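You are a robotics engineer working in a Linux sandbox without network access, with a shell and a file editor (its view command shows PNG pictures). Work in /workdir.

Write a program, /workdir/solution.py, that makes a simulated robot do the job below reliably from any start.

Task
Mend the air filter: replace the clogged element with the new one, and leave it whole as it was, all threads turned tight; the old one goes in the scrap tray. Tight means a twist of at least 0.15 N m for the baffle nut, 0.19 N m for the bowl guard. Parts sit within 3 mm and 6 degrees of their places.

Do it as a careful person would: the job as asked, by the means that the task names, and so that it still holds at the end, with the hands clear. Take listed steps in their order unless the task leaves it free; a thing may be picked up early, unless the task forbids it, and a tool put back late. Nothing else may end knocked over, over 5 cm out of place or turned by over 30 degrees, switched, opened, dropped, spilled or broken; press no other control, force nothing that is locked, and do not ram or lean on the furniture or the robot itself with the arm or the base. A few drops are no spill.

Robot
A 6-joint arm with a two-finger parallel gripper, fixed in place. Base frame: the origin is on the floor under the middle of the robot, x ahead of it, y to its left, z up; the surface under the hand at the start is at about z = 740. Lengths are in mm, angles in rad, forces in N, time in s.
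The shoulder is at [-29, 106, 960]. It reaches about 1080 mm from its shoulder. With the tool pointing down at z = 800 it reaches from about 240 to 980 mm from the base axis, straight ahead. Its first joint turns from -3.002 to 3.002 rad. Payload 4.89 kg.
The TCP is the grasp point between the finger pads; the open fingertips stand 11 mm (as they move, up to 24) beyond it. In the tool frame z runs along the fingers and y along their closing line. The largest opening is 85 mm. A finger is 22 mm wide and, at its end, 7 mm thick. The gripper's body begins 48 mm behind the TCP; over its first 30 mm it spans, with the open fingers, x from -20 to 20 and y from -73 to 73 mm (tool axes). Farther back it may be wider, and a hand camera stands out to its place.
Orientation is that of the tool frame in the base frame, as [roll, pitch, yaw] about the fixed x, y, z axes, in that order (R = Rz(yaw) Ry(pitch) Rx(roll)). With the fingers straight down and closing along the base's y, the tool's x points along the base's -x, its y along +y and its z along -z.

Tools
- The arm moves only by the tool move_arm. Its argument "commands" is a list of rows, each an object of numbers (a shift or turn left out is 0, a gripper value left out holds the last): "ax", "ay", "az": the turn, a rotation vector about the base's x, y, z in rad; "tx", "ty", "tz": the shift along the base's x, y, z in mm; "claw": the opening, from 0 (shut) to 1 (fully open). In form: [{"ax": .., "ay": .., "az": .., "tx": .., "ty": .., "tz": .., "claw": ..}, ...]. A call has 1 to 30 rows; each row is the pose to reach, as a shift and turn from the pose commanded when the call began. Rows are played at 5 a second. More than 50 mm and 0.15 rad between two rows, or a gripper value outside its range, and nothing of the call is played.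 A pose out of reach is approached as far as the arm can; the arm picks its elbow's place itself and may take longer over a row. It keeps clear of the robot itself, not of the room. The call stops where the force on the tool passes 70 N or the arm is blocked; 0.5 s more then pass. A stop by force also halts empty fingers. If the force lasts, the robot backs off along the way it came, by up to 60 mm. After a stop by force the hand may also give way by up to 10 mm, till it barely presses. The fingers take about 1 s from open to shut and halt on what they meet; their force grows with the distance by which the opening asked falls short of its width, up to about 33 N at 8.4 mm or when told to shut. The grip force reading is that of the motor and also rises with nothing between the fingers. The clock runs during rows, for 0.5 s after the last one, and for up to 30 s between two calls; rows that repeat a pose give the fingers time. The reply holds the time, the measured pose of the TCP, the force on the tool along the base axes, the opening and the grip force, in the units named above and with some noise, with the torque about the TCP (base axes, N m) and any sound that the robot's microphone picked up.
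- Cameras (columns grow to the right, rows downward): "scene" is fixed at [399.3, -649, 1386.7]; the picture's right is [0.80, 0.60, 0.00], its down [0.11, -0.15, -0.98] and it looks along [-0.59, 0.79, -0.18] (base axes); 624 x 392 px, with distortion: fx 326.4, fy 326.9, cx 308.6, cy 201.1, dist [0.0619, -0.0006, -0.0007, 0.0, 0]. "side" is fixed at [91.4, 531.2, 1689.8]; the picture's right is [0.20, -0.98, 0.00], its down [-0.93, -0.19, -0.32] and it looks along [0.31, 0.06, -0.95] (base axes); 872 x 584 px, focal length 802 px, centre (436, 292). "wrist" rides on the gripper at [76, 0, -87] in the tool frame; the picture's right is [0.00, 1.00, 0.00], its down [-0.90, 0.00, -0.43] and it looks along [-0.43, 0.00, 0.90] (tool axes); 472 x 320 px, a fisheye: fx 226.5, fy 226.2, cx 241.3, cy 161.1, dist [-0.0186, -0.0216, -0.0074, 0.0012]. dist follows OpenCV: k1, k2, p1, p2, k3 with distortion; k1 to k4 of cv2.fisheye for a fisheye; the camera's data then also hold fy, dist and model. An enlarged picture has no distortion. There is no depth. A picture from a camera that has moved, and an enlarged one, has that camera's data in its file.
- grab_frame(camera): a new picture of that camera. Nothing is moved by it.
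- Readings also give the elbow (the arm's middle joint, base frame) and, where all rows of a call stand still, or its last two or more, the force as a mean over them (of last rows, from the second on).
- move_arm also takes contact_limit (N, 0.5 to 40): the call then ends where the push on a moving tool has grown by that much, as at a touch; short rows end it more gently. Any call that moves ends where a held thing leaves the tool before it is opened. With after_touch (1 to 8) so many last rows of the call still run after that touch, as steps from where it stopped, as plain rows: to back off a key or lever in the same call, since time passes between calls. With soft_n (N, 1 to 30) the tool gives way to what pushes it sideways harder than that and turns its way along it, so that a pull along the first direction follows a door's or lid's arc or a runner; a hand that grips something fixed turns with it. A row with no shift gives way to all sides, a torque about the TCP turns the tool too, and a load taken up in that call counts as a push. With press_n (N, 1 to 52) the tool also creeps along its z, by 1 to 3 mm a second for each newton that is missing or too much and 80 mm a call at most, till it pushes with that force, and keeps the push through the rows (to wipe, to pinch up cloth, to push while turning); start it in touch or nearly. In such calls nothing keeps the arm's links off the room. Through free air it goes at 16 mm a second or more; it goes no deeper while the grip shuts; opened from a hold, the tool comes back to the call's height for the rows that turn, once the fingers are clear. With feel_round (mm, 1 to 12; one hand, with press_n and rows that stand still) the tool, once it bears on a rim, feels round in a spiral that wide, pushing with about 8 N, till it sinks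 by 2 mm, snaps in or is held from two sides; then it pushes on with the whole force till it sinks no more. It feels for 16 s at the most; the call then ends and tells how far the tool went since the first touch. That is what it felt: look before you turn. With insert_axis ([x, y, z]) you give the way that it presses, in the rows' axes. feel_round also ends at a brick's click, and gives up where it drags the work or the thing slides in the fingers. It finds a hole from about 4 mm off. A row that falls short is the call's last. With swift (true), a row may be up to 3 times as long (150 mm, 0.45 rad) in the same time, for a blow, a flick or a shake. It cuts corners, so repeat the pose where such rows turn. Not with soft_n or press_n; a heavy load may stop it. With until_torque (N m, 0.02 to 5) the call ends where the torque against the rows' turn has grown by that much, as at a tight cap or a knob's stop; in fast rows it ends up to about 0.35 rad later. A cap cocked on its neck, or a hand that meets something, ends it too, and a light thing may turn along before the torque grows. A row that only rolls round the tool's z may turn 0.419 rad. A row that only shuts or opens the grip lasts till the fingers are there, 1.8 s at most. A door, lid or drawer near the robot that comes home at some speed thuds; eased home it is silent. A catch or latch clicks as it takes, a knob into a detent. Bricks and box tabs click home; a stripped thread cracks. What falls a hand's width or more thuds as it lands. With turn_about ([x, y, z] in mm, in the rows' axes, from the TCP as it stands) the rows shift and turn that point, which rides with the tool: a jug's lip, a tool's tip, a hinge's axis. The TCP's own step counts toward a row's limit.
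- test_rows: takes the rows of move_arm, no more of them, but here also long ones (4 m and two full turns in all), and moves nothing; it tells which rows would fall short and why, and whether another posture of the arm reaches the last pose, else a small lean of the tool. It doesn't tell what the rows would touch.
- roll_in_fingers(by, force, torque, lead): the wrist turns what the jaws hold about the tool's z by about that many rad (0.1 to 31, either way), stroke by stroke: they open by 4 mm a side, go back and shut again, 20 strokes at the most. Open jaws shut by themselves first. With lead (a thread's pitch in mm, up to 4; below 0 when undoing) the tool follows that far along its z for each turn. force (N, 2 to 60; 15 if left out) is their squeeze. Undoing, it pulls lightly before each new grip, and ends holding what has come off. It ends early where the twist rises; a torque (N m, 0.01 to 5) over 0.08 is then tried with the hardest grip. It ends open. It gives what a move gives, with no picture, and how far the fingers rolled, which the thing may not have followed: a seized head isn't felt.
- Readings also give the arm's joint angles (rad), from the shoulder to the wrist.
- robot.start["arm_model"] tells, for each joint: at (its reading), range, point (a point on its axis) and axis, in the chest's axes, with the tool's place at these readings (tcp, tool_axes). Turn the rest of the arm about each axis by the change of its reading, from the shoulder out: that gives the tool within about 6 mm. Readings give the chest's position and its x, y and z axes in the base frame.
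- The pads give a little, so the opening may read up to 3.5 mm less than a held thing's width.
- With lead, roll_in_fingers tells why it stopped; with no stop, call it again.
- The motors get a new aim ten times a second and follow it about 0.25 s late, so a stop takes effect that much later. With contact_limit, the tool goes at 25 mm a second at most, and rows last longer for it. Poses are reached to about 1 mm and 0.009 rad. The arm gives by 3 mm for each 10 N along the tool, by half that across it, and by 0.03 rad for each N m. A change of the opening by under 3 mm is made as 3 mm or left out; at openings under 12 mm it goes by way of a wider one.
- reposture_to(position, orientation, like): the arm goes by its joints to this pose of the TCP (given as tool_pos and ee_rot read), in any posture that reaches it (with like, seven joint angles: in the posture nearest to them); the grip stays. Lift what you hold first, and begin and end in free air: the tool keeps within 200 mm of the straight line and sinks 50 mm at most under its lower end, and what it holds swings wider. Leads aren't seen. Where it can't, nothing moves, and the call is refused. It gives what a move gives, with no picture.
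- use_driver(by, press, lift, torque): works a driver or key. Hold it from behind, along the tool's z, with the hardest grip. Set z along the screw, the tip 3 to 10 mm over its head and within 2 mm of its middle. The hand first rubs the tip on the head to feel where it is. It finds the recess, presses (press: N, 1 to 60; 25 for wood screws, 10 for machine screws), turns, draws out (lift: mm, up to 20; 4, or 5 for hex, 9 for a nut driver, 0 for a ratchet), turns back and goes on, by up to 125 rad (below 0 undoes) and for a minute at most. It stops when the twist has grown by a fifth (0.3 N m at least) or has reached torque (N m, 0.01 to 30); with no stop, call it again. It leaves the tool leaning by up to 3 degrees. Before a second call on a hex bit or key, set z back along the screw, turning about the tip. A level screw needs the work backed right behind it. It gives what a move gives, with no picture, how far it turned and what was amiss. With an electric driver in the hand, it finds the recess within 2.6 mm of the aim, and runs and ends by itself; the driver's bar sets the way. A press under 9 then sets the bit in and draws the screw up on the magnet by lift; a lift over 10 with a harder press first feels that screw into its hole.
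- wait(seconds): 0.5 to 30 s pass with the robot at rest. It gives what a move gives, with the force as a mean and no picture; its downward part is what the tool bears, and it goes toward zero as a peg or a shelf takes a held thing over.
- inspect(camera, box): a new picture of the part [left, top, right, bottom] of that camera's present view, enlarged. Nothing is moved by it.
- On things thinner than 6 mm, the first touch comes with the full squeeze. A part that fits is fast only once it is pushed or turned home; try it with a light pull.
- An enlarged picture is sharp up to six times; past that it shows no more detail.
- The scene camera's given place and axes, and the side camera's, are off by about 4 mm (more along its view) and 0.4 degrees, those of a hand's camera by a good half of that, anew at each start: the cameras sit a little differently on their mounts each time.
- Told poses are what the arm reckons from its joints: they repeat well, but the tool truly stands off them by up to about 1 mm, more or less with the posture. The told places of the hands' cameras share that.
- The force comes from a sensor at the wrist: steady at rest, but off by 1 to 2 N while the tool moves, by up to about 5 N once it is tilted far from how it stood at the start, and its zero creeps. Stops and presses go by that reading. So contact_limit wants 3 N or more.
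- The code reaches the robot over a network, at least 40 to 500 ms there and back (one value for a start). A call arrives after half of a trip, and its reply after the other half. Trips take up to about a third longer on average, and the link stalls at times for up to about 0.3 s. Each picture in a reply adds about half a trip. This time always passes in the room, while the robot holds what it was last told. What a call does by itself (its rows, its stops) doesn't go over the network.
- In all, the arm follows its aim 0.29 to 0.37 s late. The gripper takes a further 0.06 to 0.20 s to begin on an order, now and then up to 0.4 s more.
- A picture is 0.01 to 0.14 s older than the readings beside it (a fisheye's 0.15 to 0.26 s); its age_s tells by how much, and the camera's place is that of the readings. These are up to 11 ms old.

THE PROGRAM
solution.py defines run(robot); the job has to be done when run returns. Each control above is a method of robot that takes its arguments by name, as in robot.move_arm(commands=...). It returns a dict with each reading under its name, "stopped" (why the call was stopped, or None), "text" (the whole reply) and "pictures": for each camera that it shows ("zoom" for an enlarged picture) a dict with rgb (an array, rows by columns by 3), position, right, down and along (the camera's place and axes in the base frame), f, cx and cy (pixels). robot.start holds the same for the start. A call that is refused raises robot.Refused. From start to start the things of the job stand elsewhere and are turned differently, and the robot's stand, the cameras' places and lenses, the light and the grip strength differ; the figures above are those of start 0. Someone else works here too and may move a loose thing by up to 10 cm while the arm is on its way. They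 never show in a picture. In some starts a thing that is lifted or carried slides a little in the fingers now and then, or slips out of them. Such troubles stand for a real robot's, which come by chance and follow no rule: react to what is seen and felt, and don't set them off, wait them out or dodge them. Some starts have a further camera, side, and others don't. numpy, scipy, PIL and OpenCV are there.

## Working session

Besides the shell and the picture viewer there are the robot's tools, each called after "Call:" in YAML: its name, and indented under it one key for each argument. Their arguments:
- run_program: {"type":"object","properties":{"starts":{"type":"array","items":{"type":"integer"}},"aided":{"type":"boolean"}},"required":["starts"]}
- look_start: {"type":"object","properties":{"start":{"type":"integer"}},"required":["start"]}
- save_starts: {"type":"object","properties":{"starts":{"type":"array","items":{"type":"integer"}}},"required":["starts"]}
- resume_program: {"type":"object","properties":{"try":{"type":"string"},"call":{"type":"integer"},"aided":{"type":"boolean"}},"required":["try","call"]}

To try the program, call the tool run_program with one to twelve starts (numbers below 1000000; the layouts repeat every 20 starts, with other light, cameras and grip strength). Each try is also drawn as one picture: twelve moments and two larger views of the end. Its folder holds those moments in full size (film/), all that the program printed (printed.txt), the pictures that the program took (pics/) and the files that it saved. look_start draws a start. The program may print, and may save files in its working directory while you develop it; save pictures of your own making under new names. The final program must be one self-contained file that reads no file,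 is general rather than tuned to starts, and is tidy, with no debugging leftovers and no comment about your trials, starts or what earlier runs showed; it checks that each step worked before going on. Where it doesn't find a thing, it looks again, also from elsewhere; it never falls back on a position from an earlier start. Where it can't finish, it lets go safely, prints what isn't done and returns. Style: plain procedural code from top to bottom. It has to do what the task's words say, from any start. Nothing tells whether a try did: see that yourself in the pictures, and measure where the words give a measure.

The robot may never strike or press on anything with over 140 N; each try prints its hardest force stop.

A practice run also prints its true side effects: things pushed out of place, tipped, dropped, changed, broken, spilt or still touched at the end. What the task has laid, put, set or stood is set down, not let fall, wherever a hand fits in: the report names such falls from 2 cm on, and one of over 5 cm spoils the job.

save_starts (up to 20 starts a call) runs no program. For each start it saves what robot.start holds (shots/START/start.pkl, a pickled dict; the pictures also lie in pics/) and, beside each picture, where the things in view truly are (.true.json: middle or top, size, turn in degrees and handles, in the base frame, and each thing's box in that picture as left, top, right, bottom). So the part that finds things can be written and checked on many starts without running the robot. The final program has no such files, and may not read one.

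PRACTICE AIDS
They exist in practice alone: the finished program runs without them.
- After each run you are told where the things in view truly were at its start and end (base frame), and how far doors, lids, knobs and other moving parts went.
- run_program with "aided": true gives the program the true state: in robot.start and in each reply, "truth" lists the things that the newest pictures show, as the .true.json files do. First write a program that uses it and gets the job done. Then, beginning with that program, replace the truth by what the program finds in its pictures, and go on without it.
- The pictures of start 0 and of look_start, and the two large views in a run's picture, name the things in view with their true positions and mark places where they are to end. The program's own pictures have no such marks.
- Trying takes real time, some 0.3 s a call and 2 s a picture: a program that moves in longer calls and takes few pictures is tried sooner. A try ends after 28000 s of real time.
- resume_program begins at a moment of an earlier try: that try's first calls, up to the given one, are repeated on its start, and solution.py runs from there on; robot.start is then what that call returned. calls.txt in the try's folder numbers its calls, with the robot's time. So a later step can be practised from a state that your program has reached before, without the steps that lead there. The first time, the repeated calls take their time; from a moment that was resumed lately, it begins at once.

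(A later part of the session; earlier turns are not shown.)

```bash
cd /workdir; cat > dev/collect.py <<'E'
import numpy as np, cv2, pickle
from scipy.spatial.transform import Rotation as Ro
S={'T':{},'n':0}
NAMES=('swirl ring','new element','filter bowl','bowl guard','clogged element','baffle nut','scrap tray')
def truth(r,tag):
    for t in r.get('truth',[]):
        if t['name'] in NAMES:
            o=S['T'].get(t['name'])
            if o and t['name']!=S.get('held') and np.linalg.norm(np.subtract(o['centre'],t['centre']))>3: print('   !!MOVED',tag,t['name'],o['centre'],t['centre'],t['tilt'])
            S['T'][t['name']]=t
def show(tag,r):
    S['r']=r
    keys=('stopped','text','t','tool_pos','ee_rot','wrist_force','wrist_torque','finger_gap','finger_force','joint angles','elbow',"joints allow a turn about the tool's z of",'chest position','chest axes','truth','pictures','arm_model','mean force')
    print(tag,'t',r['t'],r['tool_pos'],r['ee_rot'],'F',r['wrist_force'],'T',r['wrist_torque'],'gap',r['finger_gap'],r['finger_force'],'STOP '+r['stopped'][:150] if r['stopped'] else '',{k:v for k,v in r.items() if k not in keys and not k.startswith('stopped')})
    truth(r,tag)
    h=S.get('held')
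    if h and h in [t['name'] for t in r.get('truth',[])]:
        t=S['T'][h]; print('      held',h,np.subtract(t['centre'],r['tool_pos']).round(1),t['tilt'])
    return r
def down(yaw): return Ro.from_euler('xyz',[np.pi,0,np.pi+yaw])
def pose():
    r=S['r']; return np.array(r['tool_pos']),Ro.from_euler('xyz',r['ee_rot'])
def yawnow():
    p,R=pose(); x=R.as_matrix()[:,0]; y=np.arctan2(-x[1],-x[0]); j=S['r']['joint angles']
    return y+2*np.pi*round((j[0]-j[6]-y)/2/np.pi)
def go(robot,p,yaw=None,claw=None,step=40,tag='go',**kw):
    p0,R0=pose(); y0=yawnow()
    if yaw is None: yaw=y0
    d=np.array(p,float)-p0
    n=int(max(1,np.ceil(np.linalg.norm(d)/step),np.ceil(abs(yaw-y0)/.13)))
    if n>30 and abs(yaw-y0)>3:
        go(robot,p0+d/2,(yaw+y0)/2,claw,step,tag); return go(robot,p,yaw,claw,step,tag,**kw)
    n=min(n,30)
    rows=[]
    for i in range(1,n+1):
        a=(down(y0+(yaw-y0)*i/n)*R0.inv()).as_rotvec()
        row=dict(zip(('tx','ty','tz','ax','ay','az'),map(float,np.r_[d*i/n,a])))
        if claw is not None: row['claw']=claw
        rows.append(row)
    return show(tag,robot.move_arm(commands=rows,**kw))
def grip(robot,c): return show('grip',robot.move_arm(commands=[dict(claw=c)]))
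def proj(c,P):
    d=np.array(P)-c['position']; x,y,z=d@c['right'],d@c['down'],d@c['along']
    r=np.hypot(x,y); th=np.arctan2(r,z); k=c['dist']; td=th*(1+k[0]*th**2+k[1]*th**4+k[2]*th**6+k[3]*th**8)
    return c['cx']+c['f']*td*x/r,c['cy']+c['fy']*td*y/r
def dump(tag,r,key):
    truth(r,tag); S['n']+=1
    pickle.dump(dict(tag=tag,pic=r['pictures'][key],truth=dict(S['T']),pos=S['r']['tool_pos'],rot=S['r']['ee_rot'],gap=S['r']['finger_gap']),open('d%02d_%s.pkl'%(S['n'],tag),'wb'))
    h=S.get('held')
    if h: t=S['T'][h]; print('      HELD',tag,np.subtract(t['centre'],S['r']['tool_pos']).round(1),t['tilt'])
def wide(robot,tag):
    r=robot.grab_frame(camera='wrist'); dump(tag,r,'wrist')
def zoom(robot,P,mm,tag):
    p,R=pose(); c=dict(S['c0']); c['position']=p+R.apply(S['cp'])
    for k in ('right','down','along'): c[k]=R.apply(S['c'+k])
    u,v=proj(c,P); half=max(40,c['f']*mm/np.linalg.norm(P-c['position']))
    r=robot.inspect(camera='wrist',box=[int(max(0,u-half)),int(max(0,v-half)),int(min(472,u+half)),int(min(320,v+half))]); dump(tag,r,'zoom')
def xy(n): return np.array(S['T'][n]['centre'][:2])
def at(q,z): return np.r_[q,z]
def azi(q): return np.arctan2(q[1],q[0]-60)
def fetch(robot,name,top,zg,op,tag):
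    for k in range(3):
        q=xy(name); go(robot,at(q,S['r']['tool_pos'][2]),azi(q),claw=op); go(robot,at(q,top+60))
        zoom(robot,at(q,top-10),50,tag+'_look')
        if np.linalg.norm(q-xy(name))<2: break
        go(robot,at(q,900))
    if S['T'][name]['tilt']>10: raise SystemExit('lying')
    go(robot,at(q,zg),step=20); grip(robot,0); S['held']=name
    zoom(robot,at(q,top-10),40,tag+'_grip')
def drop(robot,q,zg,zs,op,tag,top):
    go(robot,at(q,S['r']['tool_pos'][2]),azi(q)); go(robot,at(q,zs))
    zoom(robot,at(q,zs+top),40,tag+'_carry')
    go(robot,at(q,zg-8),step=4,contact_limit=4)
def let(robot,op,z):
    grip(robot,op); p,_=pose(); go(robot,at(p[:2],z)); truth(robot.grab_frame(camera='wrist'),'let') if S['held'] else 0
    print('      SET',S['held'],S['T'][S['held']]['centre'],S['T'][S['held']]['tilt']); S['held']=None
def run(robot):
  try: job(robot)
  except SystemExit as e: print('EXIT',e)
def job(robot):
    show('s',robot.start); c=S['c0']=robot.start['pictures']['wrist']; p,R=pose()
    S['cp']=R.inv().apply(c['position']-p)
    for k in ('right','down','along'): S['c'+k]=R.inv().apply(c[k])
    F=xy('bowl guard'); a=azi(F); u=np.array([np.cos(a),np.sin(a)])
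    go(robot,at(F-u*110,1050),a); wide(robot,'survey')
    go(robot,at(F,1000),a); wide(robot,'survey')
    for y,z,o in ((0,915,0),(0,960,0),(2.2,915,0),(-2.2,915,0),(0,870,0)):
        go(robot,at(F,z),a+y); zoom(robot,at(F,850),45,'cal')
    Tq=np.array([t['top'][:2] for t in robot.start['truth'] if t['name']=='filter scrap'][0]) if 'scrap tray' not in S['T'] else xy('scrap tray')
    obs=[(F,70),(Tq,80),(xy('new element'),20)]; spots=[]
    for k in range(3):
        best=None
        for dx in range(-240,240,10):
            for dy in range(-240,240,10):
                q=F+[dx,dy]
                if (q-F)@u>0 or np.hypot(q[0]-60,q[1])>860: continue
                yaw=np.radians(S['T']['bowl guard']['yaw']+90); fw=np.array([np.cos(yaw),np.sin(yaw)]); lf=np.array([-fw[1],fw[0]])
                if (q-F)@fw>0 or abs((q-F)@lf)>140: continue
                if min(np.linalg.norm(q-o)-r for o,r in obs)<70: continue
                if best is None or np.hypot(dx,dy)<best[0]: best=(np.hypot(dx,dy),q)
        spots.append(best[1]); obs.append((best[1],30))
    print('spots',spots)
    go(robot,at(F,850),a,step=20); S['held']='bowl guard'
    for k in range(3):
        r=show('roll',robot.roll_in_fingers(by=-30,force=40,lead=-2))
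        if r['stopped']: break
    go(robot,at(F,890),step=6); go(robot,at(F,945),step=15)
    drop(robot,spots[0],812,830,1,'guard',0); let(robot,.9,920)
    go(robot,at(F,920),a,claw=.75); zoom(robot,at(F,845),45,'bowl_on')
    go(robot,at(F,848),step=20); grip(robot,0); S['held']='filter bowl'
    go(robot,at(F,925),step=10)
    drop(robot,spots[1],804,820,1,'bowl',0); let(robot,.75,900)
    go(robot,at(F,900),a,claw=.5); zoom(robot,at(F,830),35,'nut_on')
    go(robot,at(F,856.5),step=20); S['held']='baffle nut'
    for k in range(4):
        r=show('roll',robot.roll_in_fingers(by=-30,force=40,lead=-1))
        if r['stopped']: break
    go(robot,at(F,890),step=10)
    drop(robot,spots[2],770,785,1,'nut',-15); let(robot,.5,890)
    go(robot,at(F,890),a,claw=.5); zoom(robot,at(F,815),35,'old_on')
    go(robot,at(F,826),step=20); grip(robot,0); S['held']='clogged element'
    go(robot,at(F,885),step=10); wide(robot,'tray')
    Tq=xy('scrap tray') if 'scrap tray' in S['T'] else Tq
    drop(robot,Tq,778,795,1,'old',0); let(robot,.5,890)
    go(robot,at(F,890),a); zoom(robot,at(F,815),35,'stud')
    go(robot,at(F-u*40,1000),a,claw=1); wide(robot,'survey2'); go(robot,at(F,890),a)
    fetch(robot,'new element',774,774,.55,'new'); go(robot,at(pose()[0][:2],885))
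    drop(robot,F,826,880,1,'new',0); let(robot,.5,890); zoom(robot,at(F,815),35,'new_on')
    fetch(robot,'baffle nut',756,770.5,.55,'nut'); go(robot,at(pose()[0][:2],890))
    drop(robot,F,858,880,1,'nut',-15)
    for k in range(4):
        r=show('roll',robot.roll_in_fingers(by=30,force=15,lead=1,torque=.22))
        if r['stopped']: break
    y=yawnow(); go(robot,at(pose()[0][:2],857)); grip(robot,0)
    for k in range(8):
        r=show('twist',robot.move_arm(commands=[dict(az=-0.025)]*3))
    let(robot,.5,900); zoom(robot,at(F,830),35,'nut_back')
    fetch(robot,'filter bowl',810,804,.75,'bowl'); go(robot,at(pose()[0][:2],925))
    drop(robot,F,848,920,1,'bowl',0); let(robot,.75,920); zoom(robot,at(F,845),45,'bowl_back')
    fetch(robot,'bowl guard',818,812,.9,'guard'); go(robot,at(pose()[0][:2],945))
    drop(robot,F,852,940,1,'guard',0)
    for k in range(4):
        r=show('roll',robot.roll_in_fingers(by=30,force=15,lead=2,torque=.3))
        if r['stopped']: break
    let(robot,1,920); zoom(robot,at(F,845),45,'guard_back')
E
cp dev/collect.py solution.py
```

```text
(no output)
```

Call:
run_program:
  starts: [0,3,10,13]
  aided: true

```text
start 0: the program ran to its end; ended at 709 s after 146 calls; force stops 0; side effects: none; picture: runs/009_start0/film.png
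truly, at the start (base frame, mm): swirl ring middle [357.0, 680.0, 788.0], turned -90.0 degrees; new element middle [506.0, 685.0, 757.0], turned 58.0 degrees; filter bowl middle [357.0, 680.0, 822.0], turned -90.0 degrees; bowl guard middle [357.0, 680.0, 817.0], turned -90.0 degrees; clogged element middle [357.0, 680.0, 809.0], turned -90.0 degrees; filter scrap top [370.0, 546.0, 744.0], turned -105.0 degrees; scrap tray middle [370.0, 546.0, 755.0], turned -105.0 degrees; blue cloth middle [483.0, 109.0, 762.0], its own corners [[404.0, 168.0, 756.0], [462.0, 105.0, 741.0], [422.0, 50.0, 760.0], [570.0, 173.0, 741.0]], 26% lying open
truly, at the end (base frame, mm): swirl ring middle [357.0, 680.0, 788.0], turned -90.0 degrees; new element middle [356.0, 680.0, 809.0], turned 68.0 degrees; filter bowl middle [357.0, 680.0, 822.0], turned -90.0 degrees; baffle nut middle [357.0, 680.0, 834.0], turned -112.0 degrees; bowl guard middle [357.0, 680.0, 817.0], turned -86.0 degrees; clogged element middle [369.0, 547.0, 761.0], turned -97.0 degrees; filter scrap top [370.0, 546.0, 744.0], turned -105.0 degrees; scrap tray middle [370.0, 546.0, 755.0], turned -105.0 degrees; air filter leaflet middle [652.0, 685.0, 873.0], turned -86.0 degrees; solenoid coil middle [377.0, 963.0, 754.0], turned -90.0 degrees; solenoid coil middle [452.0, 963.0, 754.0], turned -90.0 degrees; solenoid coil middle [492.0, 1053.0, 754.0], turned -90.0 degrees
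-3.14, 0.002, -1.982] F [-0.8, 0.2, -0.8] T [-0.02, -0.12, 0.0] gap 63.9 0.0  {}
      held filter bowl [  0.   -0.3 -28.7] 0
go t 600.4 [356.7, 679.8, 920.1] [3.138, -0.005, -1.983] F [-0.7, 0.3, -0.8] T [-0.02, -0.09, 0.0] gap 63.9 0.1  {}
      held filter bowl [  0.3   0.2 -98.1] 0
      SET filter bowl [357.0, 680.0, 822.0] 0
go t 602.1 [216.5, 678.1, 920.1] [-3.138, 0.002, -1.796] F [-1.0, 0.1, -0.7] T [0.01, -0.17, 0.02] gap 77.3 0.1  {}
go t 603.1 [215.8, 677.7, 877.9] [3.138, -0.005, -1.796] F [-1.0, 0.4, -1.1] T [-0.05, -0.14, 0.02] gap 77.3 0.0  {}
go t 604.7 [216.0, 678.2, 811.8] [-3.138, 0.001, -1.796] F [-1.2, -0.1, -0.5] T [0.03, -0.18, 0.01] gap 77.3 0.1  {}
grip t 606.7 [216.0, 678.1, 812.1] [-3.138, 0.001, -1.796] F [-1.5, 0.2, -0.7] T [0.01, -0.23, 0.0] gap 47.1 32.7  {}
      HELD guard_grip [ -1.    0.9 -33.1] 0
go t 608.2 [216.3, 678.1, 944.6] [3.14, -0.001, -1.796] F [-0.6, 0.9, -1.1] T [-0.13, -0.08, 0.0] gap 47.1 32.3  {}
      held bowl guard [ -1.3  -0.1 -33.6] 1
go t 609.6 [357.0, 680.6, 945.1] [-3.141, 0.005, -1.981] F [-0.8, 0.2, -1.5] T [-0.02, -0.13, -0.01] gap 47.1 32.1  {}
      held bowl guard [ -1.    0.4 -33.1] 0
go t 610.4 [356.6, 679.5, 939.8] [3.138, -0.002, -1.981] F [-0.9, 0.8, -1.2] T [-0.1, -0.14, 0.0] gap 47.1 32.1  {}
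      held bowl guard [ -0.6   0.5 -32.8] 1
      HELD guard_carry [ -0.6   0.5 -32.8] 1
go t 615.7 [357.4, 679.5, 856.6] [-3.138, -0.002, -1.981] F [-1.5, 0.1, -0.3] T [-0.1, -0.4, 0.03] gap 47.1 31.8 STOP stopped in row 23: the force on the tool changed by as much as was asked; the commanded pose now lies on the row's line, as far along as the tool got {}
      held bowl guard [ -0.4   0.5 -33.6] 0
roll t 683.6 [357.7, 680.4, 851.7] [3.14, -0.003, 1.503] F [-0.8, 0.4, -0.7] T [-0.04, -0.12, 0.0] gap 69.9 0.0  {'fingers rolled': 18.5, 'strokes': 7}
      held bowl guard [ -0.7  -0.4 -34.7] 0
roll t 706.4 [357.5, 680.3, 852.7] [-3.14, 0.0, -1.913] F [-1.1, 0.5, -0.5] T [-0.07, -0.18, 0.0] gap 69.9 0.1 STOP the twist at the wrist rose to the torque asked for {'fingers rolled': 0.157, 'strokes': 2}
      held bowl guard [ -0.5  -0.3 -35.7] 0
grip t 707.6 [357.5, 680.3, 852.7] [-3.14, 0.0, -1.913] F [-1.2, 0.1, -0.6] T [0.0, -0.19, 0.01] gap 85.1 0.0  {}
      held bowl guard [ -0.5  -0.3 -35.7] 0
go t 708.6 [357.4, 680.2, 919.6] [-3.138, 0.0, -1.913] F [-1.1, 0.5, -0.7] T [-0.08, -0.14, 0.0] gap 85.1 0.1  {}
      held bowl guard [  -0.4   -0.2 -102.6] 0
      SET bowl guard [357.0, 680.0, 817.0] 0

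start 3: the program ran to its end; ended at 718 s after 146 calls; force stops 0; side effects: none; picture: runs/009_start3/film.png
truly, at the start (base frame, mm): swirl ring middle [630.0, -407.0, 788.0], turned -180.0 degrees; new element middle [781.0, -400.0, 757.0], turned -106.0 degrees; filter bowl middle [630.0, -407.0, 822.0], turned 180.0 degrees; bowl guard middle [630.0, -407.0, 817.0], turned 180.0 degrees; clogged element middle [630.0, -407.0, 809.0], turned -180.0 degrees; filter scrap top [459.0, -414.0, 744.0], turned 162.0 degrees
truly, at the end (base frame, mm): swirl ring middle [630.0, -407.0, 788.0], turned 180.0 degrees; new element middle [631.0, -407.0, 809.0], turned -112.0 degrees; filter bowl middle [630.0, -407.0, 822.0], turned -180.0 degrees; baffle nut middle [630.0, -407.0, 834.0], turned 145.0 degrees; bowl guard middle [630.0, -407.0, 817.0], turned -177.0 degrees; clogged element middle [461.0, -416.0, 761.0], turned 154.0 degrees; filter scrap top [459.0, -414.0, 744.0], turned 162.0 degrees; scrap tray middle [459.0, -414.0, 755.0], turned 162.0 degrees; air filter leaflet middle [640.0, -673.0, 873.0], turned -174.0 degrees; solenoid coil middle [913.0, -427.0, 754.0], turned -180.0 degrees; solenoid coil middle [913.0, -502.0, 754.0], turned -180.0 degrees; solenoid coil middle [1003.0, -542.0, 754.0], turned -180.0 degrees
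3, 2.521] F [0.4, 0.0, 0.8] T [0.02, 0.07, 0.0] gap 63.9 0.2  {}
      held filter bowl [ -0.5  -0.6 -30.2] 0
go t 609.3 [630.0, -406.2, 919.8] [-3.14, -0.003, 2.52] F [0.1, -0.6, 0.1] T [0.11, 0.03, -0.02] gap 63.9 0.1  {}
      held filter bowl [  0.   -0.8 -97.8] 0
      SET filter bowl [630.0, -407.0, 822.0] 0
go t 611.1 [630.5, -266.9, 919.6] [3.141, 0.0, 2.705] F [-1.0, -0.3, 1.5] T [0.05, -0.15, 0.0] gap 76.9 0.0  {}
go t 612.1 [629.4, -267.3, 877.9] [3.138, -0.003, 2.706] F [-0.4, -0.6, 1.0] T [0.08, -0.05, 0.0] gap 76.9 0.0  {}
go t 613.8 [630.3, -267.4, 812.0] [-3.138, 0.003, 2.705] F [0.0, -0.5, 0.4] T [0.1, -0.01, 0.0] gap 76.9 0.1  {}
grip t 615.8 [630.3, -267.5, 812.2] [-3.138, 0.005, 2.705] F [-0.1, -0.5, 0.4] T [0.09, -0.01, 0.0] gap 46.8 24.6  {}
      HELD guard_grip [ -0.3   0.5 -33.2] 0
go t 617.5 [629.8, -267.1, 945.1] [3.138, -0.004, 2.705] F [-0.2, -0.4, 0.0] T [0.03, -0.05, -0.02] gap 46.8 24.1  {}
      held bowl guard [  0.2   0.1 -33.1] 1
go t 618.9 [630.7, -407.2, 945.1] [-3.141, 0.002, 2.522] F [0.1, 0.4, 0.0] T [-0.07, 0.04, -0.01] gap 46.8 24.4  {}
      held bowl guard [ -0.7   0.2 -33.1] 0
go t 619.8 [629.7, -406.5, 939.7] [-3.141, 0.002, 2.524] F [-0.7, -0.6, 0.5] T [0.1, -0.1, 0.01] gap 46.8 24.5  {}
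      held bowl guard [ -0.7  -0.5 -33.7] 0
      HELD guard_carry [ -0.7  -0.5 -32.7] 0
go t 625.2 [630.1, -407.0, 856.3] [-3.141, 0.003, 2.524] F [-0.9, -0.1, 0.6] T [0.05, -0.08, 0.0] gap 46.8 24.6 STOP stopped in row 23: the force on the tool changed by as much as was asked; the commanded pose now lies on the row's line, as far along as the tool got {}
      held bowl guard [ -0.1   0.  -33.3] 0
roll t 692.5 [630.5, -407.0, 851.9] [-3.14, -0.002, -0.267] F [-0.4, -0.5, 1.4] T [0.08, -0.06, -0.02] gap 70.1 0.0  {'fingers rolled': 18.5, 'strokes': 7}
      held bowl guard [ -0.5   0.  -34.9] 0
roll t 715.1 [630.6, -407.1, 852.6] [-3.138, -0.002, 2.597] F [-0.4, -0.4, 1.2] T [0.06, -0.06, 0.0] gap 70.1 0.1 STOP the twist at the wrist rose to the torque asked for {'fingers rolled': 0.157, 'strokes': 2}
      held bowl guard [ -0.6   0.1 -35.6] 0
grip t 716.2 [630.6, -407.1, 852.6] [-3.138, -0.002, 2.597] F [-0.8, -0.3, 1.3] T [0.04, -0.11, -0.01] gap 85.2 0.1  {}
      held bowl guard [ -0.6   0.1 -35.6] 0
go t 717.3 [630.3, -407.1, 919.7] [-3.138, -0.002, 2.597] F [-0.2, -0.8, 0.6] T [0.12, -0.05, -0.02] gap 85.2 0.1  {}
      held bowl guard [-3.000e-01  1.000e-01 -1.027e+02] 0
      SET bowl guard [630.0, -407.0, 817.0] 0

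start 10: the program ran to its end; ended at 793 s after 146 calls; force stops 0; side effects: none; picture: runs/009_start10/film.png
truly, at the start (base frame, mm): swirl ring middle [357.0, 630.0, 788.0], turned -90.0 degrees; new element middle [295.0, 511.0, 757.0], turned 160.0 degrees; filter bowl middle [357.0, 630.0, 822.0], turned -90.0 degrees; baffle nut middle [357.0, 630.0, 834.0], turned -90.0 degrees; bowl guard middle [357.0, 630.0, 817.0], turned -90.0 degrees; clogged element middle [357.0, 630.0, 809.0], turned -90.0 degrees; filter scrap top [428.0, 767.0, 744.0], turned -73.0 degrees; blue cloth middle [483.0, 59.0, 762.0], its own corners [[404.0, 118.0, 756.0], [462.0, 55.0, 741.0], [422.0, 0.0, 760.0], [570.0, 123.0, 741.0]], 26% lying open; sealant stick middle [455.0, -155.0, 774.0], turned -82.0 degrees
truly, at the end (base frame, mm): swirl ring middle [357.0, 630.0, 788.0], turned -90.0 degrees; new element middle [358.0, 630.0, 809.0], turned 160.0 degrees; filter bowl middle [357.0, 630.0, 822.0], turned -89.0 degrees; baffle nut middle [357.0, 630.0, 834.0], turned -114.0 degrees; bowl guard middle [357.0, 630.0, 817.0], turned -81.0 degrees; clogged element middle [428.0, 767.0, 761.0], turned -93.0 degrees; filter scrap top [428.0, 767.0, 744.0], turned -73.0 degrees; scrap tray middle [428.0, 767.0, 755.0], turned -73.0 degrees; air filter leaflet middle [658.0, 652.0, 873.0], turned -86.0 degrees; solenoid coil middle [377.0, 913.0, 754.0], turned -90.0 degrees; solenoid coil middle [452.0, 913.0, 754.0], turned -90.0 degrees; solenoid coil middle [492.0, 1003.0, 754.0], turned -90.0 degrees
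630.4, 848.1] [-3.142, -0.005, -2.016] F [0.4, 0.0, 0.2] T [0.02, 0.03, 0.01] gap 64.0 0.1  {}
      held filter bowl [ -0.3  -0.4 -26.1] 0
go t 672.5 [357.3, 629.4, 919.8] [3.138, 0.002, -2.016] F [1.4, -0.3, -0.4] T [0.05, 0.19, -0.03] gap 64.0 0.1  {}
      held filter bowl [ -0.3   0.6 -97.8] 0
      SET filter bowl [357.0, 630.0, 822.0] 0
go t 675.6 [216.4, 629.7, 920.1] [-3.139, 0.003, -1.813] F [1.1, 0.2, 1.4] T [0.0, 0.15, -0.02] gap 77.0 0.2  {}
go t 677.1 [217.8, 629.3, 878.1] [-3.14, -0.005, -1.815] F [1.5, 0.0, 0.3] T [0.02, 0.17, 0.0] gap 77.0 0.1  {}
go t 679.6 [217.0, 628.6, 812.0] [-3.141, 0.004, -1.815] F [0.1, -0.4, -0.1] T [0.08, -0.01, -0.01] gap 77.0 0.1  {}
grip t 682.3 [217.1, 628.5, 812.4] [3.14, 0.004, -1.815] F [0.5, -0.9, 2.9] T [0.07, 0.1, 0.01] gap 47.4 37.6  {}
      HELD guard_grip [  0.9   0.5 -33.4] 0
go t 684.8 [217.0, 628.3, 945.0] [-3.14, -0.002, -1.815] F [0.3, -0.7, -0.4] T [0.12, 0.03, -0.03] gap 47.4 37.5  {}
      held bowl guard [  1.   -0.3 -33. ] 0
go t 686.6 [357.1, 630.7, 944.2] [3.14, -0.002, -2.004] F [0.7, 0.1, -0.9] T [-0.02, 0.08, -0.02] gap 47.4 37.8  {}
      held bowl guard [ -0.1   0.3 -33.2] 0
go t 687.9 [356.5, 629.8, 939.6] [3.14, -0.004, -2.004] F [0.7, 0.1, -0.7] T [0.0, 0.08, 0.01] gap 47.4 37.3  {}
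      held bowl guard [  0.5   0.2 -32.6] 0
      HELD guard_carry [  0.5   0.2 -32.6] 0
go t 694.0 [356.4, 629.7, 856.7] [-3.141, 0.009, -2.004] F [1.0, 1.1, 0.4] T [-0.11, 0.18, 0.0] gap 47.4 37.6 STOP stopped in row 23: the force on the tool changed by as much as was asked; the commanded pose now lies on the row's line, as far along as the tool got {}
      held bowl guard [  0.6   0.3 -33.7] 0
roll t 764.2 [356.8, 630.4, 851.1] [-3.135, 0.005, 1.491] F [1.2, -0.2, -0.4] T [0.04, 0.16, -0.02] gap 69.9 0.0  {'fingers rolled': 18.5, 'strokes': 7}
      held bowl guard [  0.2  -0.4 -34.1] 0
roll t 788.3 [357.1, 630.6, 851.8] [3.136, -0.005, -1.921] F [1.2, -0.5, -0.1] T [0.08, 0.15, -0.01] gap 69.9 0.0 STOP the twist at the wrist rose to the torque asked for {'fingers rolled': 0.157, 'strokes': 2}
      held bowl guard [ -0.1  -0.6 -34.8] 0
grip t 790.0 [357.1, 630.7, 851.8] [3.136, -0.005, -1.921] F [1.1, -0.7, 0.1] T [0.13, 0.14, -0.02] gap 85.1 0.1  {}
      held bowl guard [ -0.1  -0.7 -34.8] 0
go t 791.4 [356.5, 630.2, 920.0] [-3.138, 0.0, -1.922] F [1.3, 0.3, -0.5] T [-0.02, 0.17, -0.01] gap 85.1 0.1  {}
      held bowl guard [   0.5   -0.2 -103. ] 0
      SET bowl guard [357.0, 630.0, 817.0] 0

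start 13: the program ran to its end; ended at 742 s after 146 calls; force stops 0; side effects: none; picture: runs/009_start13/film.png
truly, at the start (base frame, mm): new element middle [225.0, 788.0, 757.0], turned -85.0 degrees; filter bowl middle [357.0, 680.0, 822.0], turned -90.0 degrees; baffle nut middle [357.0, 680.0, 834.0], turned -90.0 degrees; bowl guard middle [357.0, 680.0, 817.0], turned -90.0 degrees; clogged element middle [357.0, 680.0, 809.0], turned -90.0 degrees; filter scrap top [310.0, 543.0, 744.0], turned -90.0 degrees; blue cloth middle [483.0, 109.0, 762.0], its own corners [[404.0, 168.0, 756.0], [462.0, 105.0, 741.0], [422.0, 50.0, 760.0], [570.0, 173.0, 741.0]], 26% lying open; sealant stick middle [455.0, -105.0, 774.0], turned -82.0 degrees; seal jar middle [375.0, -140.0, 768.0], turned -82.0 degrees; oil bottle middle [530.0, -140.0, 787.0], turned -82.0 degrees
truly, at the end (base frame, mm): swirl ring middle [357.0, 680.0, 788.0], turned -90.0 degrees; new element middle [356.0, 680.0, 809.0], turned -80.0 degrees; filter bowl middle [357.0, 680.0, 822.0], turned -91.0 degrees; baffle nut middle [357.0, 680.0, 834.0], turned -112.0 degrees; bowl guard middle [357.0, 680.0, 817.0], turned -85.0 degrees; clogged element middle [309.0, 543.0, 761.0], turned -91.0 degrees; filter scrap top [310.0, 543.0, 744.0], turned -90.0 degrees; scrap tray middle [310.0, 543.0, 755.0], turned -90.0 degrees; air filter leaflet middle [576.0, 712.0, 873.0], turned -90.0 degrees; solenoid coil middle [377.0, 963.0, 754.0], turned -90.0 degrees; solenoid coil middle [452.0, 963.0, 754.0], turned -90.0 degrees; solenoid coil middle [492.0, 1053.0, 754.0], turned -90.0 degrees
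47.7] [-3.138, 0.0, -1.99] F [0.1, 0.2, 0.5] T [0.0, 0.01, 0.05] gap 64.4 0.1  {}
      held filter bowl [ -0.2   0.  -25.7] 0
go t 628.5 [356.8, 679.9, 920.3] [-3.138, 0.0, -1.99] F [0.0, 0.2, -0.6] T [-0.02, -0.02, 0.0] gap 64.4 0.0  {}
      held filter bowl [  0.2   0.1 -98.3] 0
      SET filter bowl [357.0, 680.0, 822.0] 0
go t 630.7 [217.2, 679.0, 919.4] [3.14, -0.002, -1.792] F [0.3, 0.2, 0.3] T [0.02, 0.01, 0.01] gap 77.2 0.1  {}
go t 631.9 [217.0, 678.6, 878.5] [3.138, -0.004, -1.794] F [0.2, 0.2, 0.9] T [0.01, 0.02, 0.02] gap 77.2 0.0  {}
go t 633.7 [216.8, 679.3, 811.6] [-3.141, 0.005, -1.792] F [0.2, 0.2, 0.3] T [-0.03, -0.01, 0.02] gap 77.2 0.0  {}
grip t 636.1 [216.8, 679.3, 812.0] [3.141, 0.007, -1.794] F [-0.1, 0.3, 0.7] T [-0.04, -0.05, 0.03] gap 47.2 22.4  {}
      HELD guard_grip [ -0.8  -0.3 -33. ] 0
go t 638.0 [216.7, 678.9, 945.7] [-3.138, -0.005, -1.793] F [0.0, -0.1, -0.8] T [0.03, -0.04, 0.02] gap 47.2 22.6  {}
      held bowl guard [ -0.7   0.1 -32.7] 1
go t 639.6 [357.4, 680.8, 944.8] [3.134, 0.004, -1.979] F [-0.4, 0.2, -0.3] T [-0.03, -0.08, 0.02] gap 47.2 22.5  {}
      held bowl guard [ -0.4   0.2 -26.8] 0
go t 640.6 [356.6, 679.8, 940.4] [-3.136, 0.002, -1.981] F [-0.1, 0.2, 0.1] T [-0.02, -0.05, 0.03] gap 47.2 22.6  {}
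      held bowl guard [ -0.6   0.2 -27.4] 0
      HELD guard_carry [ -0.6   0.2 -27.4] 0
go t 646.6 [357.6, 679.7, 850.4] [-3.138, -0.007, -1.981] F [0.2, -0.2, 0.7] T [-0.04, -0.01, 0.02] gap 47.2 22.3 STOP stopped in row 25: the force on the tool changed by as much as was asked; the commanded pose now lies on the row's line, as far along as the tool got {}
      held bowl guard [ -0.6   0.3 -27.4] 0
roll t 715.8 [357.5, 680.0, 845.9] [-3.136, 0.005, 1.509] F [-0.2, -0.4, 0.3] T [0.11, -0.04, 0.02] gap 70.6 0.0  {'fingers rolled': 18.5, 'strokes': 7}
      held bowl guard [ -0.5   0.  -28.9] 0
roll t 738.4 [357.5, 680.1, 846.4] [-3.138, -0.004, -1.911] F [0.1, 0.0, 0.1] T [0.02, -0.03, 0.03] gap 70.6 0.1 STOP the twist at the wrist rose to the torque asked for {'fingers rolled': 0.157, 'strokes': 2}
      held bowl guard [ -0.5  -0.1 -29.4] 0
grip t 739.8 [357.5, 680.1, 846.5] [-3.138, -0.004, -1.911] F [0.0, -0.2, 0.2] T [0.05, -0.04, 0.04] gap 85.0 0.1  {}
      held bowl guard [ -0.5  -0.1 -29.5] 0
go t 741.0 [357.4, 679.7, 920.1] [-3.138, -0.004, -1.911] F [-0.1, 0.2, -0.2] T [-0.02, -0.03, 0.01] gap 85.0 0.1  {}
      held bowl guard [  -0.4    0.3 -103.1] 0
      SET bowl guard [357.0, 680.0, 817.0] 0
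```

```bash
cd /workdir; ls runs
```

```text
002_start4
003_start4
004_start4
005_start4
006_start4
007_start4
009_start0
009_start10
009_start13
009_start3
```

```bash
cd /workdir; for s in 0 3 10 13; do echo == $s; grep -h 'MOVED\|HELD\|SET' runs/009_start$s/printed.txt | tr -s ' ' | tr '\n' ';'; echo; grep -h '^roll' runs/009_start$s/printed.txt | sed -E 's/\] \[.*gap/] gap/' | cut -c1-170;  grep -h '^twist' runs/009_start$s/printed.txt | sed -E 's/.*, ([-0-9.]+)\] F.*, ([-0-9.]+)\] gap.*/\1:\2/' | tr '\n' ' '; echo; done; grep -v '^twist\|^roll' runs/009_start13/printed.txt | grep -B1 ' held' | grep -v '^--' | paste - - | sed -E 's/\] \[.*gap/] gap/; s/STOP.*got//; s/\{\}//' | tr -s ' \t' | cut -c1-120 | head -70
```

```text
== 0
 HELD guard_carry [ -0.8 -0.3 -34.8] 1; SET bowl guard [216.0, 678.0, 779.0] 0; HELD bowl_carry [ -1.3 -1.1 -26.1] 1; SET filter bowl [216.0, 579.0, 778.0] 0; HELD nut_carry [ -0.8 0.1 -23.1] 1; SET baffle nut [156.0, 760.0, 748.0] 0; HELD tray [ -0.7 0.2 -16.8] 1; HELD old_carry [ -1. 0.2 -17.3] 0; SET clogged element [369.0, 547.0, 761.0] 0; HELD new_grip [ -1. 0.7 -15.8] 0; HELD new_carry [ -1.4 -0.2 -16.5] 0; SET new element [356.0, 680.0, 809.0] 0; HELD nut_grip [ -1.1 0.3 -23. ] 0; HELD nut_carry [ -0.3 0.2 -22.8] 0; SET baffle nut [357.0, 680.0, 834.0] 0; HELD bowl_grip [ 0.1 0.9 -26. ] 0; HELD bowl_carry [ -0.4 0.2 -26.3] 0; SET filter bowl [357.0, 680.0, 822.0] 0; HELD guard_grip [ -1. 0.9 -33.1] 0; HELD guard_carry [ -0.6 0.5 -32.8] 1; SET bowl guard [357.0, 680.0, 817.0] 0;
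roll t 87.1 [357.9, 680.6, 855.3] gap 69.9 0.1  {'fingers rolled': -11.886, 'strokes': 6}
roll t 135.9 [356.9, 680.1, 863.5] gap 47.1 32.6 STOP it has come off its thread and is still held {'fingers rolled': -9.425, 'strokes': 4}
roll t 234.4 [357.5, 680.1, 859.2] gap 34.5 0.1  {'fingers rolled': -15.01, 'strokes': 6}
roll t 297.2 [357.7, 680.3, 861.7] gap 34.5 0.1  {'fingers rolled': -12.566, 'strokes': 5}
roll t 357.2 [357.5, 680.3, 869.4] gap 22.1 33.2 STOP it has come off its thread and is still held {'fingers rolled': -12.566, 'strokes': 5}
roll t 475.2 [357.4, 680.7, 860.8] gap 34.5 0.1  {'fingers rolled': 18.5, 'strokes': 7}
roll t 536.7 [357.8, 680.7, 859.1] gap 34.5 0.0  {'fingers rolled': 15.708, 'strokes': 6}
roll t 569.2 [357.3, 679.9, 858.3] gap 34.5 0.2 STOP the twist at the wrist rose to the torque asked for {'fingers rolled': 3.56, 'strokes': 4}
roll t 683.6 [357.7, 680.4, 851.7] gap 69.9 0.0  {'fingers rolled': 18.5, 'strokes': 7}
roll t 706.4 [357.5, 680.3, 852.7] gap 69.9 0.1 STOP the twist at the wrist rose to the torque asked for {'fingers rolled': 0.157, 'strokes': 2}
-2.217:0.2 -2.239:0.14 -2.267:0.19 -2.288:0.25 -2.318:0.27 -2.337:0.19 -2.367:0.31 -2.386:0.31 
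== 3
 HELD guard_carry [ 0.4 0.3 -34.7] 1; SET bowl guard [630.0, -267.0, 779.0] 0; HELD bowl_carry [ -0.5 0.8 -26.6] 0; SET filter bowl [530.0, -277.0, 778.0] 0; HELD nut_carry [ -0.7 0.2 -24.5] 1; SET baffle nut [730.0, -258.0, 748.0] 0; HELD tray [ 0. -0.2 -17.3] 1; HELD old_carry [ 1.2 -1.6 -18.1] 0; SET clogged element [461.0, -416.0, 761.0] 0; HELD new_grip [ -0.2 0.1 -16.6] 0; HELD new_carry [ 0.1 -0.2 -16.7] 0; SET new element [631.0, -407.0, 809.0] 0; HELD nut_grip [ -0.6 0.2 -22.6] 0; HELD nut_carry [ -0.9 -0.1 -20.6] 0; SET baffle nut [630.0, -407.0, 834.0] 0; HELD bowl_grip [ 0. 0.2 -26.6] 0; HELD bowl_carry [ -0.1 0.1 -30.1] 1; SET filter bowl [630.0, -407.0, 822.0] 0; HELD guard_grip [ -0.3 0.5 -33.2] 0; HELD guard_carry [ -0.7 -0.5 -32.7] 0; SET bowl guard [630.0, -407.0, 817.0] 0;
roll t 88.6 [630.3, -406.9, 854.3] gap 70.1 0.1  {'fingers rolled': -11.886, 'strokes': 6}
roll t 138.7 [631.6, -407.6, 862.8] gap 46.8 24.7 STOP it has come off its thread and is still held {'fingers rolled': -9.425, 'strokes': 4}
roll t 238.8 [630.2, -406.9, 859.7] gap 35.6 0.1  {'fingers rolled': -15.01, 'strokes': 6}
roll t 301.6 [630.8, -407.3, 861.9] gap 35.6 0.1  {'fingers rolled': -12.566, 'strokes': 5}
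roll t 361.4 [630.2, -406.9, 869.5] gap 22.0 24.4 STOP it has come off its thread and is still held {'fingers rolled': -12.566, 'strokes': 5}
roll t 482.3 [630.6, -407.4, 857.2] gap 34.4 0.1  {'fingers rolled': 18.5, 'strokes': 7}
roll t 543.4 [630.6, -407.3, 855.4] gap 34.4 0.0  {'fingers rolled': 15.708, 'strokes': 6}
roll t 576.2 [630.6, -407.6, 855.2] gap 34.4 0.0 STOP the twist at the wrist rose to the torque asked for {'fingers rolled': 3.56, 'strokes': 4}
roll t 692.5 [630.5, -407.0, 851.9] gap 70.1 0.0  {'fingers rolled': 18.5, 'strokes': 7}
roll t 715.1 [630.6, -407.1, 852.6] gap 70.1 0.1 STOP the twist at the wrist rose to the torque asked for {'fingers rolled': 0.157, 'strokes': 2}
2.274:0.15 2.252:0.18 2.222:0.19 2.201:0.24 2.176:0.27 2.15:0.31 2.124:0.25 2.105:0.26 
== 10
 HELD guard_carry [ -0.1 -1. -33.3] 0; SET bowl guard [217.0, 629.0, 779.0] 0; HELD bowl_carry [ 0.7 -0.2 -25.9] 0; SET filter bowl [207.0, 530.0, 778.0] 0; HELD nut_carry [ 0.6 -0.4 -22.4] 2; SET baffle nut [157.0, 710.0, 748.0] 0; HELD tray [ 0.3 -0.8 -17.3] 1; HELD old_carry [ -0.1 -0.6 -17.4] 1; SET clogged element [428.0, 767.0, 761.0] 0; HELD new_grip [ -0.2 0.3 -17.3] 0; HELD new_carry [ -0.3 0.1 -17.8] 1; SET new element [358.0, 630.0, 809.0] 0; HELD nut_grip [ 0.3 0.3 -22.4] 0; HELD nut_carry [ 0.7 -0.2 -19.8] 0; SET baffle nut [357.0, 630.0, 834.0] 0; HELD bowl_grip [ -0.4 0. -25.8] 0; HELD bowl_carry [ 0.8 -0.5 -26.2] 0; SET filter bowl [357.0, 630.0, 822.0] 0; HELD guard_grip [ 0.9 0.5 -33.4] 0; HELD guard_carry [ 0.5 0.2 -32.6] 0; SET bowl guard [357.0, 630.0, 817.0] 0;
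roll t 100.2 [356.0, 630.0, 855.1] gap 69.9 0.0  {'fingers rolled': -11.886, 'strokes': 6}
roll t 150.0 [356.2, 630.6, 863.1] gap 47.4 37.2 STOP it has come off its thread and is still held {'fingers rolled': -9.425, 'strokes': 4}
roll t 260.0 [356.1, 630.2, 858.3] gap 34.4 0.1  {'fingers rolled': -15.01, 'strokes': 6}
roll t 324.5 [357.2, 631.0, 860.1] gap 34.4 0.1  {'fingers rolled': -12.566, 'strokes': 5}
roll t 386.2 [357.1, 630.4, 867.2] gap 22.6 37.8 STOP it has come off its thread and is still held {'fingers rolled': -12.566, 'strokes': 5}
roll t 531.2 [356.7, 630.0, 857.3] gap 34.4 0.0  {'fingers rolled': 18.5, 'strokes': 7}
roll t 594.4 [357.0, 631.1, 855.1] gap 34.4 0.1  {'fingers rolled': 15.708, 'strokes': 6}
roll t 629.1 [356.7, 630.3, 854.9] gap 34.4 0.1 STOP the twist at the wrist rose to the torque asked for {'fingers rolled': 3.543, 'strokes': 4}
roll t 764.2 [356.8, 630.4, 851.1] gap 69.9 0.0  {'fingers rolled': 18.5, 'strokes': 7}
roll t 788.3 [357.1, 630.6, 851.8] gap 69.9 0.0 STOP the twist at the wrist rose to the torque asked for {'fingers rolled': 0.157, 'strokes': 2}
-2.225:0.15 -2.248:0.14 -2.271:0.13 -2.3:0.2 -2.323:0.22 -2.346:0.24 -2.372:0.28 -2.392:0.25 
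== 13
 HELD guard_carry [ -0.1 0.2 -34.3] 0; SET bowl guard [217.0, 679.0, 779.0] 0; HELD bowl_carry [ -1. -0.7 -26.3] 0; SET filter bowl [167.0, 590.0, 778.0] 0; HELD nut_carry [ -1. 0. -24.3] 1; SET baffle nut [136.0, 740.0, 748.0] 0; HELD tray [ -0.8 0.1 -17. ] 1; HELD old_carry [ -1.1 -0.7 -16.9] 1; SET clogged element [309.0, 543.0, 761.0] 0; HELD new_grip [ -0.9 1.4 -17.4] 0; HELD new_carry [ 0. 1. -16.9] 0; SET new element [356.0, 680.0, 809.0] 0; HELD nut_grip [ 0. 0.5 -22.5] 0; HELD nut_carry [ -0.4 1.5 -22.4] 0; SET baffle nut [357.0, 680.0, 834.0] 0; HELD bowl_grip [ -0.3 0.1 -25.5] 0; HELD bowl_carry [ -1. 0.4 -25.8] 0; SET filter bowl [357.0, 680.0, 822.0] 0; HELD guard_grip [ -0.8 -0.3 -33. ] 0; HELD guard_carry [ -0.6 0.2 -27.4] 0; SET bowl guard [357.0, 680.0, 817.0] 0;
roll t 90.4 [357.6, 679.9, 855.7] gap 70.6 0.2  {'fingers rolled': -11.886, 'strokes': 6}
roll t 140.9 [357.8, 679.7, 863.1] gap 47.2 23.2 STOP it has come off its thread and is still held {'fingers rolled': -9.425, 'strokes': 4}
roll t 244.4 [357.7, 679.8, 859.7] gap 34.3 0.1  {'fingers rolled': -15.01, 'strokes': 6}
roll t 307.8 [356.5, 679.6, 862.1] gap 34.3 0.1  {'fingers rolled': -12.566, 'strokes': 5}
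roll t 368.9 [357.8, 680.6, 869.0] gap 21.8 22.9 STOP it has come off its thread and is still held {'fingers rolled': -12.566, 'strokes': 5}
roll t 495.9 [357.2, 680.1, 860.2] gap 34.3 0.0  {'fingers rolled': 18.5, 'strokes': 7}
roll t 558.1 [357.6, 679.6, 857.8] gap 34.3 0.1  {'fingers rolled': 15.708, 'strokes': 6}
roll t 591.8 [357.5, 680.1, 857.1] gap 34.3 0.1 STOP the twist at the wrist rose to the torque asked for {'fingers rolled': 3.543, 'strokes': 4}
roll t 715.8 [357.5, 680.0, 845.9] gap 70.6 0.0  {'fingers rolled': 18.5, 'strokes': 7}
roll t 738.4 [357.5, 680.1, 846.4] gap 70.6 0.1 STOP the twist at the wrist rose to the torque asked for {'fingers rolled': 0.157, 'strokes': 2}
-2.213:0.24 -2.236:0.24 -2.264:0.25 -2.285:0.27 -2.313:0.26 -2.334:0.16 -2.361:0.29 -2.386:0.34 
go t 27.1 [357.1, 679.5, 850.3] gap 85.0 0.0 	 held bowl guard [ -0.6 0.1 -34.7] 0
 held bowl guard [ -0.8 0.3 -35.1] 1	go t 142.7 [357.0, 680.2, 889.9] gap 47.2 22.8 
 held bowl guard [ -1. -0.2 -34.9] 0	go t 144.3 [356.9, 679.7, 945.6] gap 47.2 22.5 
 held bowl guard [ -0.9 0.3 -34.6] 0	go t 148.6 [217.4, 680.2, 945.5] gap 47.2 23.2 
 held bowl guard [ -0.4 -0.2 -34.5] 1	go t 150.2 [217.1, 679.8, 829.3] gap 47.2 22.8 
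 held bowl guard [ -0.1 0.2 -35.3] 0	go t 152.4 [217.0, 679.3, 814.0] gap 47.2 22.6 
 held bowl guard [ 0. -0.3 -35. ] 0	grip t 154.1 [217.0, 679.3, 814.0] gap 76.4 0.0 
 held bowl guard [ 0. -0.3 -35. ] 0	go t 155.5 [216.7, 679.1, 920.2] gap 76.4 0.1 
 held bowl guard [ 3.000e-01 -1.000e-01 -1.412e+02] 0	go t 163.3 [356.7, 679.6, 925.0] gap 39.4 23.1 
 held filter bowl [ -0.7 -0.6 -26. ] 0	go t 165.3 [166.8, 589.7, 925.1] gap 39.4 23.1 
 held filter bowl [ -0.8 -0.7 -26.1] 0	go t 166.7 [167.0, 590.7, 820.3] gap 39.4 23.0 
 held filter bowl [ -1. -0.7 -26.3] 0	go t 169.1 [167.5, 590.7, 803.7] gap 39.4 22.7 
 held filter bowl [ -0.5 -0.7 -25.7] 0	grip t 170.5 [167.4, 590.6, 803.8] gap 64.4 0.0 
 held filter bowl [ -0.4 -0.6 -25.8] 0	go t 171.8 [167.6, 590.4, 900.4] gap 64.4 0.0 
 held filter bowl [ -0.6 -0.4 -122.4] 0	go t 175.7 [356.7, 680.7, 856.5] gap 42.5 0.0 
 held baffle nut [ -0.7 0.2 -23.7] 0	 held baffle nut [ 0.5 0.4 -24.1] 0
 held baffle nut [ -0.8 -0.6 -24. ] 1	go t 370.3 [356.6, 679.2, 890.2] gap 21.8 23.0 
 held baffle nut [ -0.6 -0.2 -24.2] 1	go t 374.5 [137.3, 740.5, 890.1] gap 21.8 22.9 
 held baffle nut [ -0.3 -0.5 -24.1] 1	go t 375.9 [137.0, 740.0, 785.3] gap 21.8 23.1 
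 held baffle nut [ -1. 0. -24.3] 1	go t 377.9 [137.0, 739.9, 772.2] gap 21.8 22.8 
 held baffle nut [ 0. 0.1 -24.2] 1	grip t 379.3 [137.0, 739.9, 772.2] gap 42.5 0.1 
 held baffle nut [ -1. 0.1 -24.2] 0	go t 380.7 [136.8, 739.5, 889.8] gap 42.5 0.0 
 held baffle nut [ -0.8 0.5 -141.8] 0	go t 388.2 [356.8, 679.9, 885.0] gap 23.0 22.8 
 held clogged element [ -0.8 0.1 -17. ] 1	go t 390.1 [310.6, 542.8, 885.2] gap 23.0 22.8 
 held clogged element [ -0.6 0.2 -17.2] 0	go t 391.5 [310.1, 543.7, 794.9] gap 23.0 22.3 
 held clogged element [ -1.1 -0.7 -16.9] 1	go t 393.9 [309.6, 542.7, 777.9] gap 23.0 23.0 
 held clogged element [ -0.6 0.3 -16.9] 1	grip t 395.2 [309.6, 542.7, 777.8] gap 42.5 0.1 
 held clogged element [ -0.6 0.3 -16.8] 0	go t 396.6 [309.4, 542.4, 890.2] gap 42.5 0.1 
 held clogged element [ -0.4 0.6 -129.2] 0	go t 410.9 [224.7, 787.7, 884.1] gap 23.8 23.1 
 held new element [ -0.7 1.3 -17.1] 0	go t 412.7 [357.9, 680.0, 884.3] gap 23.8 22.8 
 held new element [ 0.1 1. -17.3] 1	go t 413.7 [356.0, 680.0, 879.9] gap 23.8 23.0 
 held new element [ 0. 1. -16.9] 0	go t 416.2 [357.1, 680.2, 857.2] gap 23.8 23.5 
 held new element [ -0.1 0.8 -17.2] 1	grip t 417.8 [357.1, 680.3, 857.2] gap 42.9 0.1 
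 held new element [ -1.1 -0.3 -48.2] 0	go t 418.8 [357.2, 680.1, 890.2] gap 42.9 0.1 
 held new element [ -1.2 -0.1 -81.2] 0	go t 427.5 [135.7, 739.1, 890.2] gap 21.8 22.7 
 held baffle nut [ -0.7 0.9 -23.2] 0	go t 429.6 [357.5, 679.7, 890.3] gap 21.8 22.7 
 held baffle nut [ -0.5 1.3 -23.3] 1	go t 430.6 [356.4, 680.5, 879.4] gap 21.8 23.1 
 held baffle nut [ -0.4 0.5 -22.4] 0	go t 432.9 [357.3, 679.6, 862.6] gap 21.8 22.6 
 held baffle nut [ -0.3 0.4 -22.6] 0	 held baffle nut [ -0.2 -0.1 -23.2] 0
 held baffle nut [ -0.6 0.4 -23.8] 0	 held baffle nut [ -0.5 -0.1 -23.1] 0
go t 592.9 [357.5, 680.1, 857.1] gap 34.3 0.0 	 held baffle nut [ -0.5 -0.1 -23.1] 0
grip t 594.5 [357.6, 680.0, 857.2] gap 21.8 22.6 	 held baffle nut [ -0.6 0. -23.2] 0
 held baffle nut [ -0.6 0. -23.2] 0	 held baffle nut [ -0.6 0. -23.2] 0
 held baffle nut [ -0.6 0. -23.2] 0	 held baffle nut [ -0.6 0. -23.1] 0
 held baffle nut [ -0.6 0. -23.1] 0	 held baffle nut [ -0.6 0. -23.1] 0
 held baffle nut [ -0.6 0. -23.1] 0	 held baffle nut [ -0.6 0. -23.1] 0
grip t 607.0 [357.6, 680.0, 857.1] gap 42.9 0.0 	 held baffle nut [ -0.6 0. -23.1] 0
go t 608.3 [357.2, 679.9, 900.0] gap 42.9 0.1 	 held baffle nut [ -0.2 0.1 -66. ] 0
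go t 617.7 [167.0, 589.5, 924.7] gap 39.4 22.2 	 held filter bowl [ 0. -0.5 -25.7] 0
go t 619.7 [357.7, 680.6, 924.2] gap 39.4 23.0 	 held filter bowl [ -0.7 -0.6 -25.2] 0
go t 620.7 [357.0, 679.6, 920.8] gap 39.4 22.6 	 held filter bowl [ -1. 0.4 -25.8] 0
go t 625.9 [357.3, 680.0, 847.6] gap 39.4 21.9 	 held filter bowl [ -0.3 0. -25.6] 0
grip t 627.3 [357.2, 680.0, 847.7] gap 64.4 0.1 	 held filter bowl [ -0.2 0. -25.7] 0
go t 628.5 [356.8, 679.9, 920.3] gap 64.4 0.0 	 held filter bowl [ 0.2 0.1 -98.3] 0
go t 638.0 [216.7, 678.9, 945.7] gap 47.2 22.6 	 held bowl guard [ -0.7 0.1 -32.7] 1
go t 639.6 [357.4, 680.8, 944.8] gap 47.2 22.5 	 held bowl guard [ -0.4 0.2 -26.8] 0
go t 640.6 [356.6, 679.8, 940.4] gap 47.2 22.6 	 held bowl guard [ -0.6 0.2 -27.4] 0
go t 646.6 [357.6, 679.7, 850.4] gap 47.2 22.3 	 held bowl guard [ -0.6 0.3 -27.4] 0
 held bowl guard [ -0.5 0. -28.9] 0	 held bowl guard [ -0.5 -0.1 -29.4] 0
grip t 739.8 [357.5, 680.1, 846.5] gap 85.0 0.1 	 held bowl guard [ -0.5 -0.1 -29.5] 0
go t 741.0 [357.4, 679.7, 920.1] gap 85.0 0.1 	 held bowl guard [ -0.4 0.3 -103.1] 0
```

```bash
cd /workdir; cat > dev/sheet.py <<'E'
import sys,cv2,numpy as np,pickle,glob,os
out,nc,H=sys.argv[1],int(sys.argv[2]),int(sys.argv[3]); ims=[]
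for f in sys.argv[4:]:
    i=pickle.load(open(f,'rb'))['pic']['rgb'][...,::-1]
    s=H/i.shape[0]; i=cv2.resize(i,(int(i.shape[1]*s),H),interpolation=cv2.INTER_AREA if s<1 else cv2.INTER_CUBIC)
    cv2.putText(i,os.path.basename(f)[:-4],(4,16),0,0.5,(0,255,255),1); ims.append(i)
rows=[np.hstack(ims[k:k+nc]) for k in range(0,len(ims),nc)]
W=max(r.shape[1] for r in rows)
cv2.imwrite(out,np.vstack([np.pad(r,((0,0),(0,W-r.shape[1]),(0,0))) for r in rows]))
E
ls runs/009_start13/*.pkl | xargs -n1 basename | tr '\n' ' '; python3 dev/sheet.py view/m.png 6 300 $(ls runs/009_start13/d*.pkl | grep -v 'survey\|tray' )
```

```text
d01_survey.pkl d02_survey.pkl d03_cal.pkl d04_cal.pkl d05_cal.pkl d06_cal.pkl d07_cal.pkl d08_guard_carry.pkl d09_bowl_on.pkl d10_bowl_carry.pkl d11_nut_on.pkl d12_nut_carry.pkl d13_old_on.pkl d14_tray.pkl d15_old_carry.pkl d16_stud.pkl d17_survey2.pkl d18_new_look.pkl d19_new_grip.pkl d20_new_carry.pkl d21_new_on.pkl d22_nut_look.pkl d23_nut_grip.pkl d24_nut_carry.pkl d25_nut_back.pkl d26_bowl_look.pkl d27_bowl_grip.pkl d28_bowl_carry.pkl d29_bowl_back.pkl d30_guard_look.pkl d31_guard_grip.pkl d32_guard_carry.pkl d33_guard_back.pkl 
```

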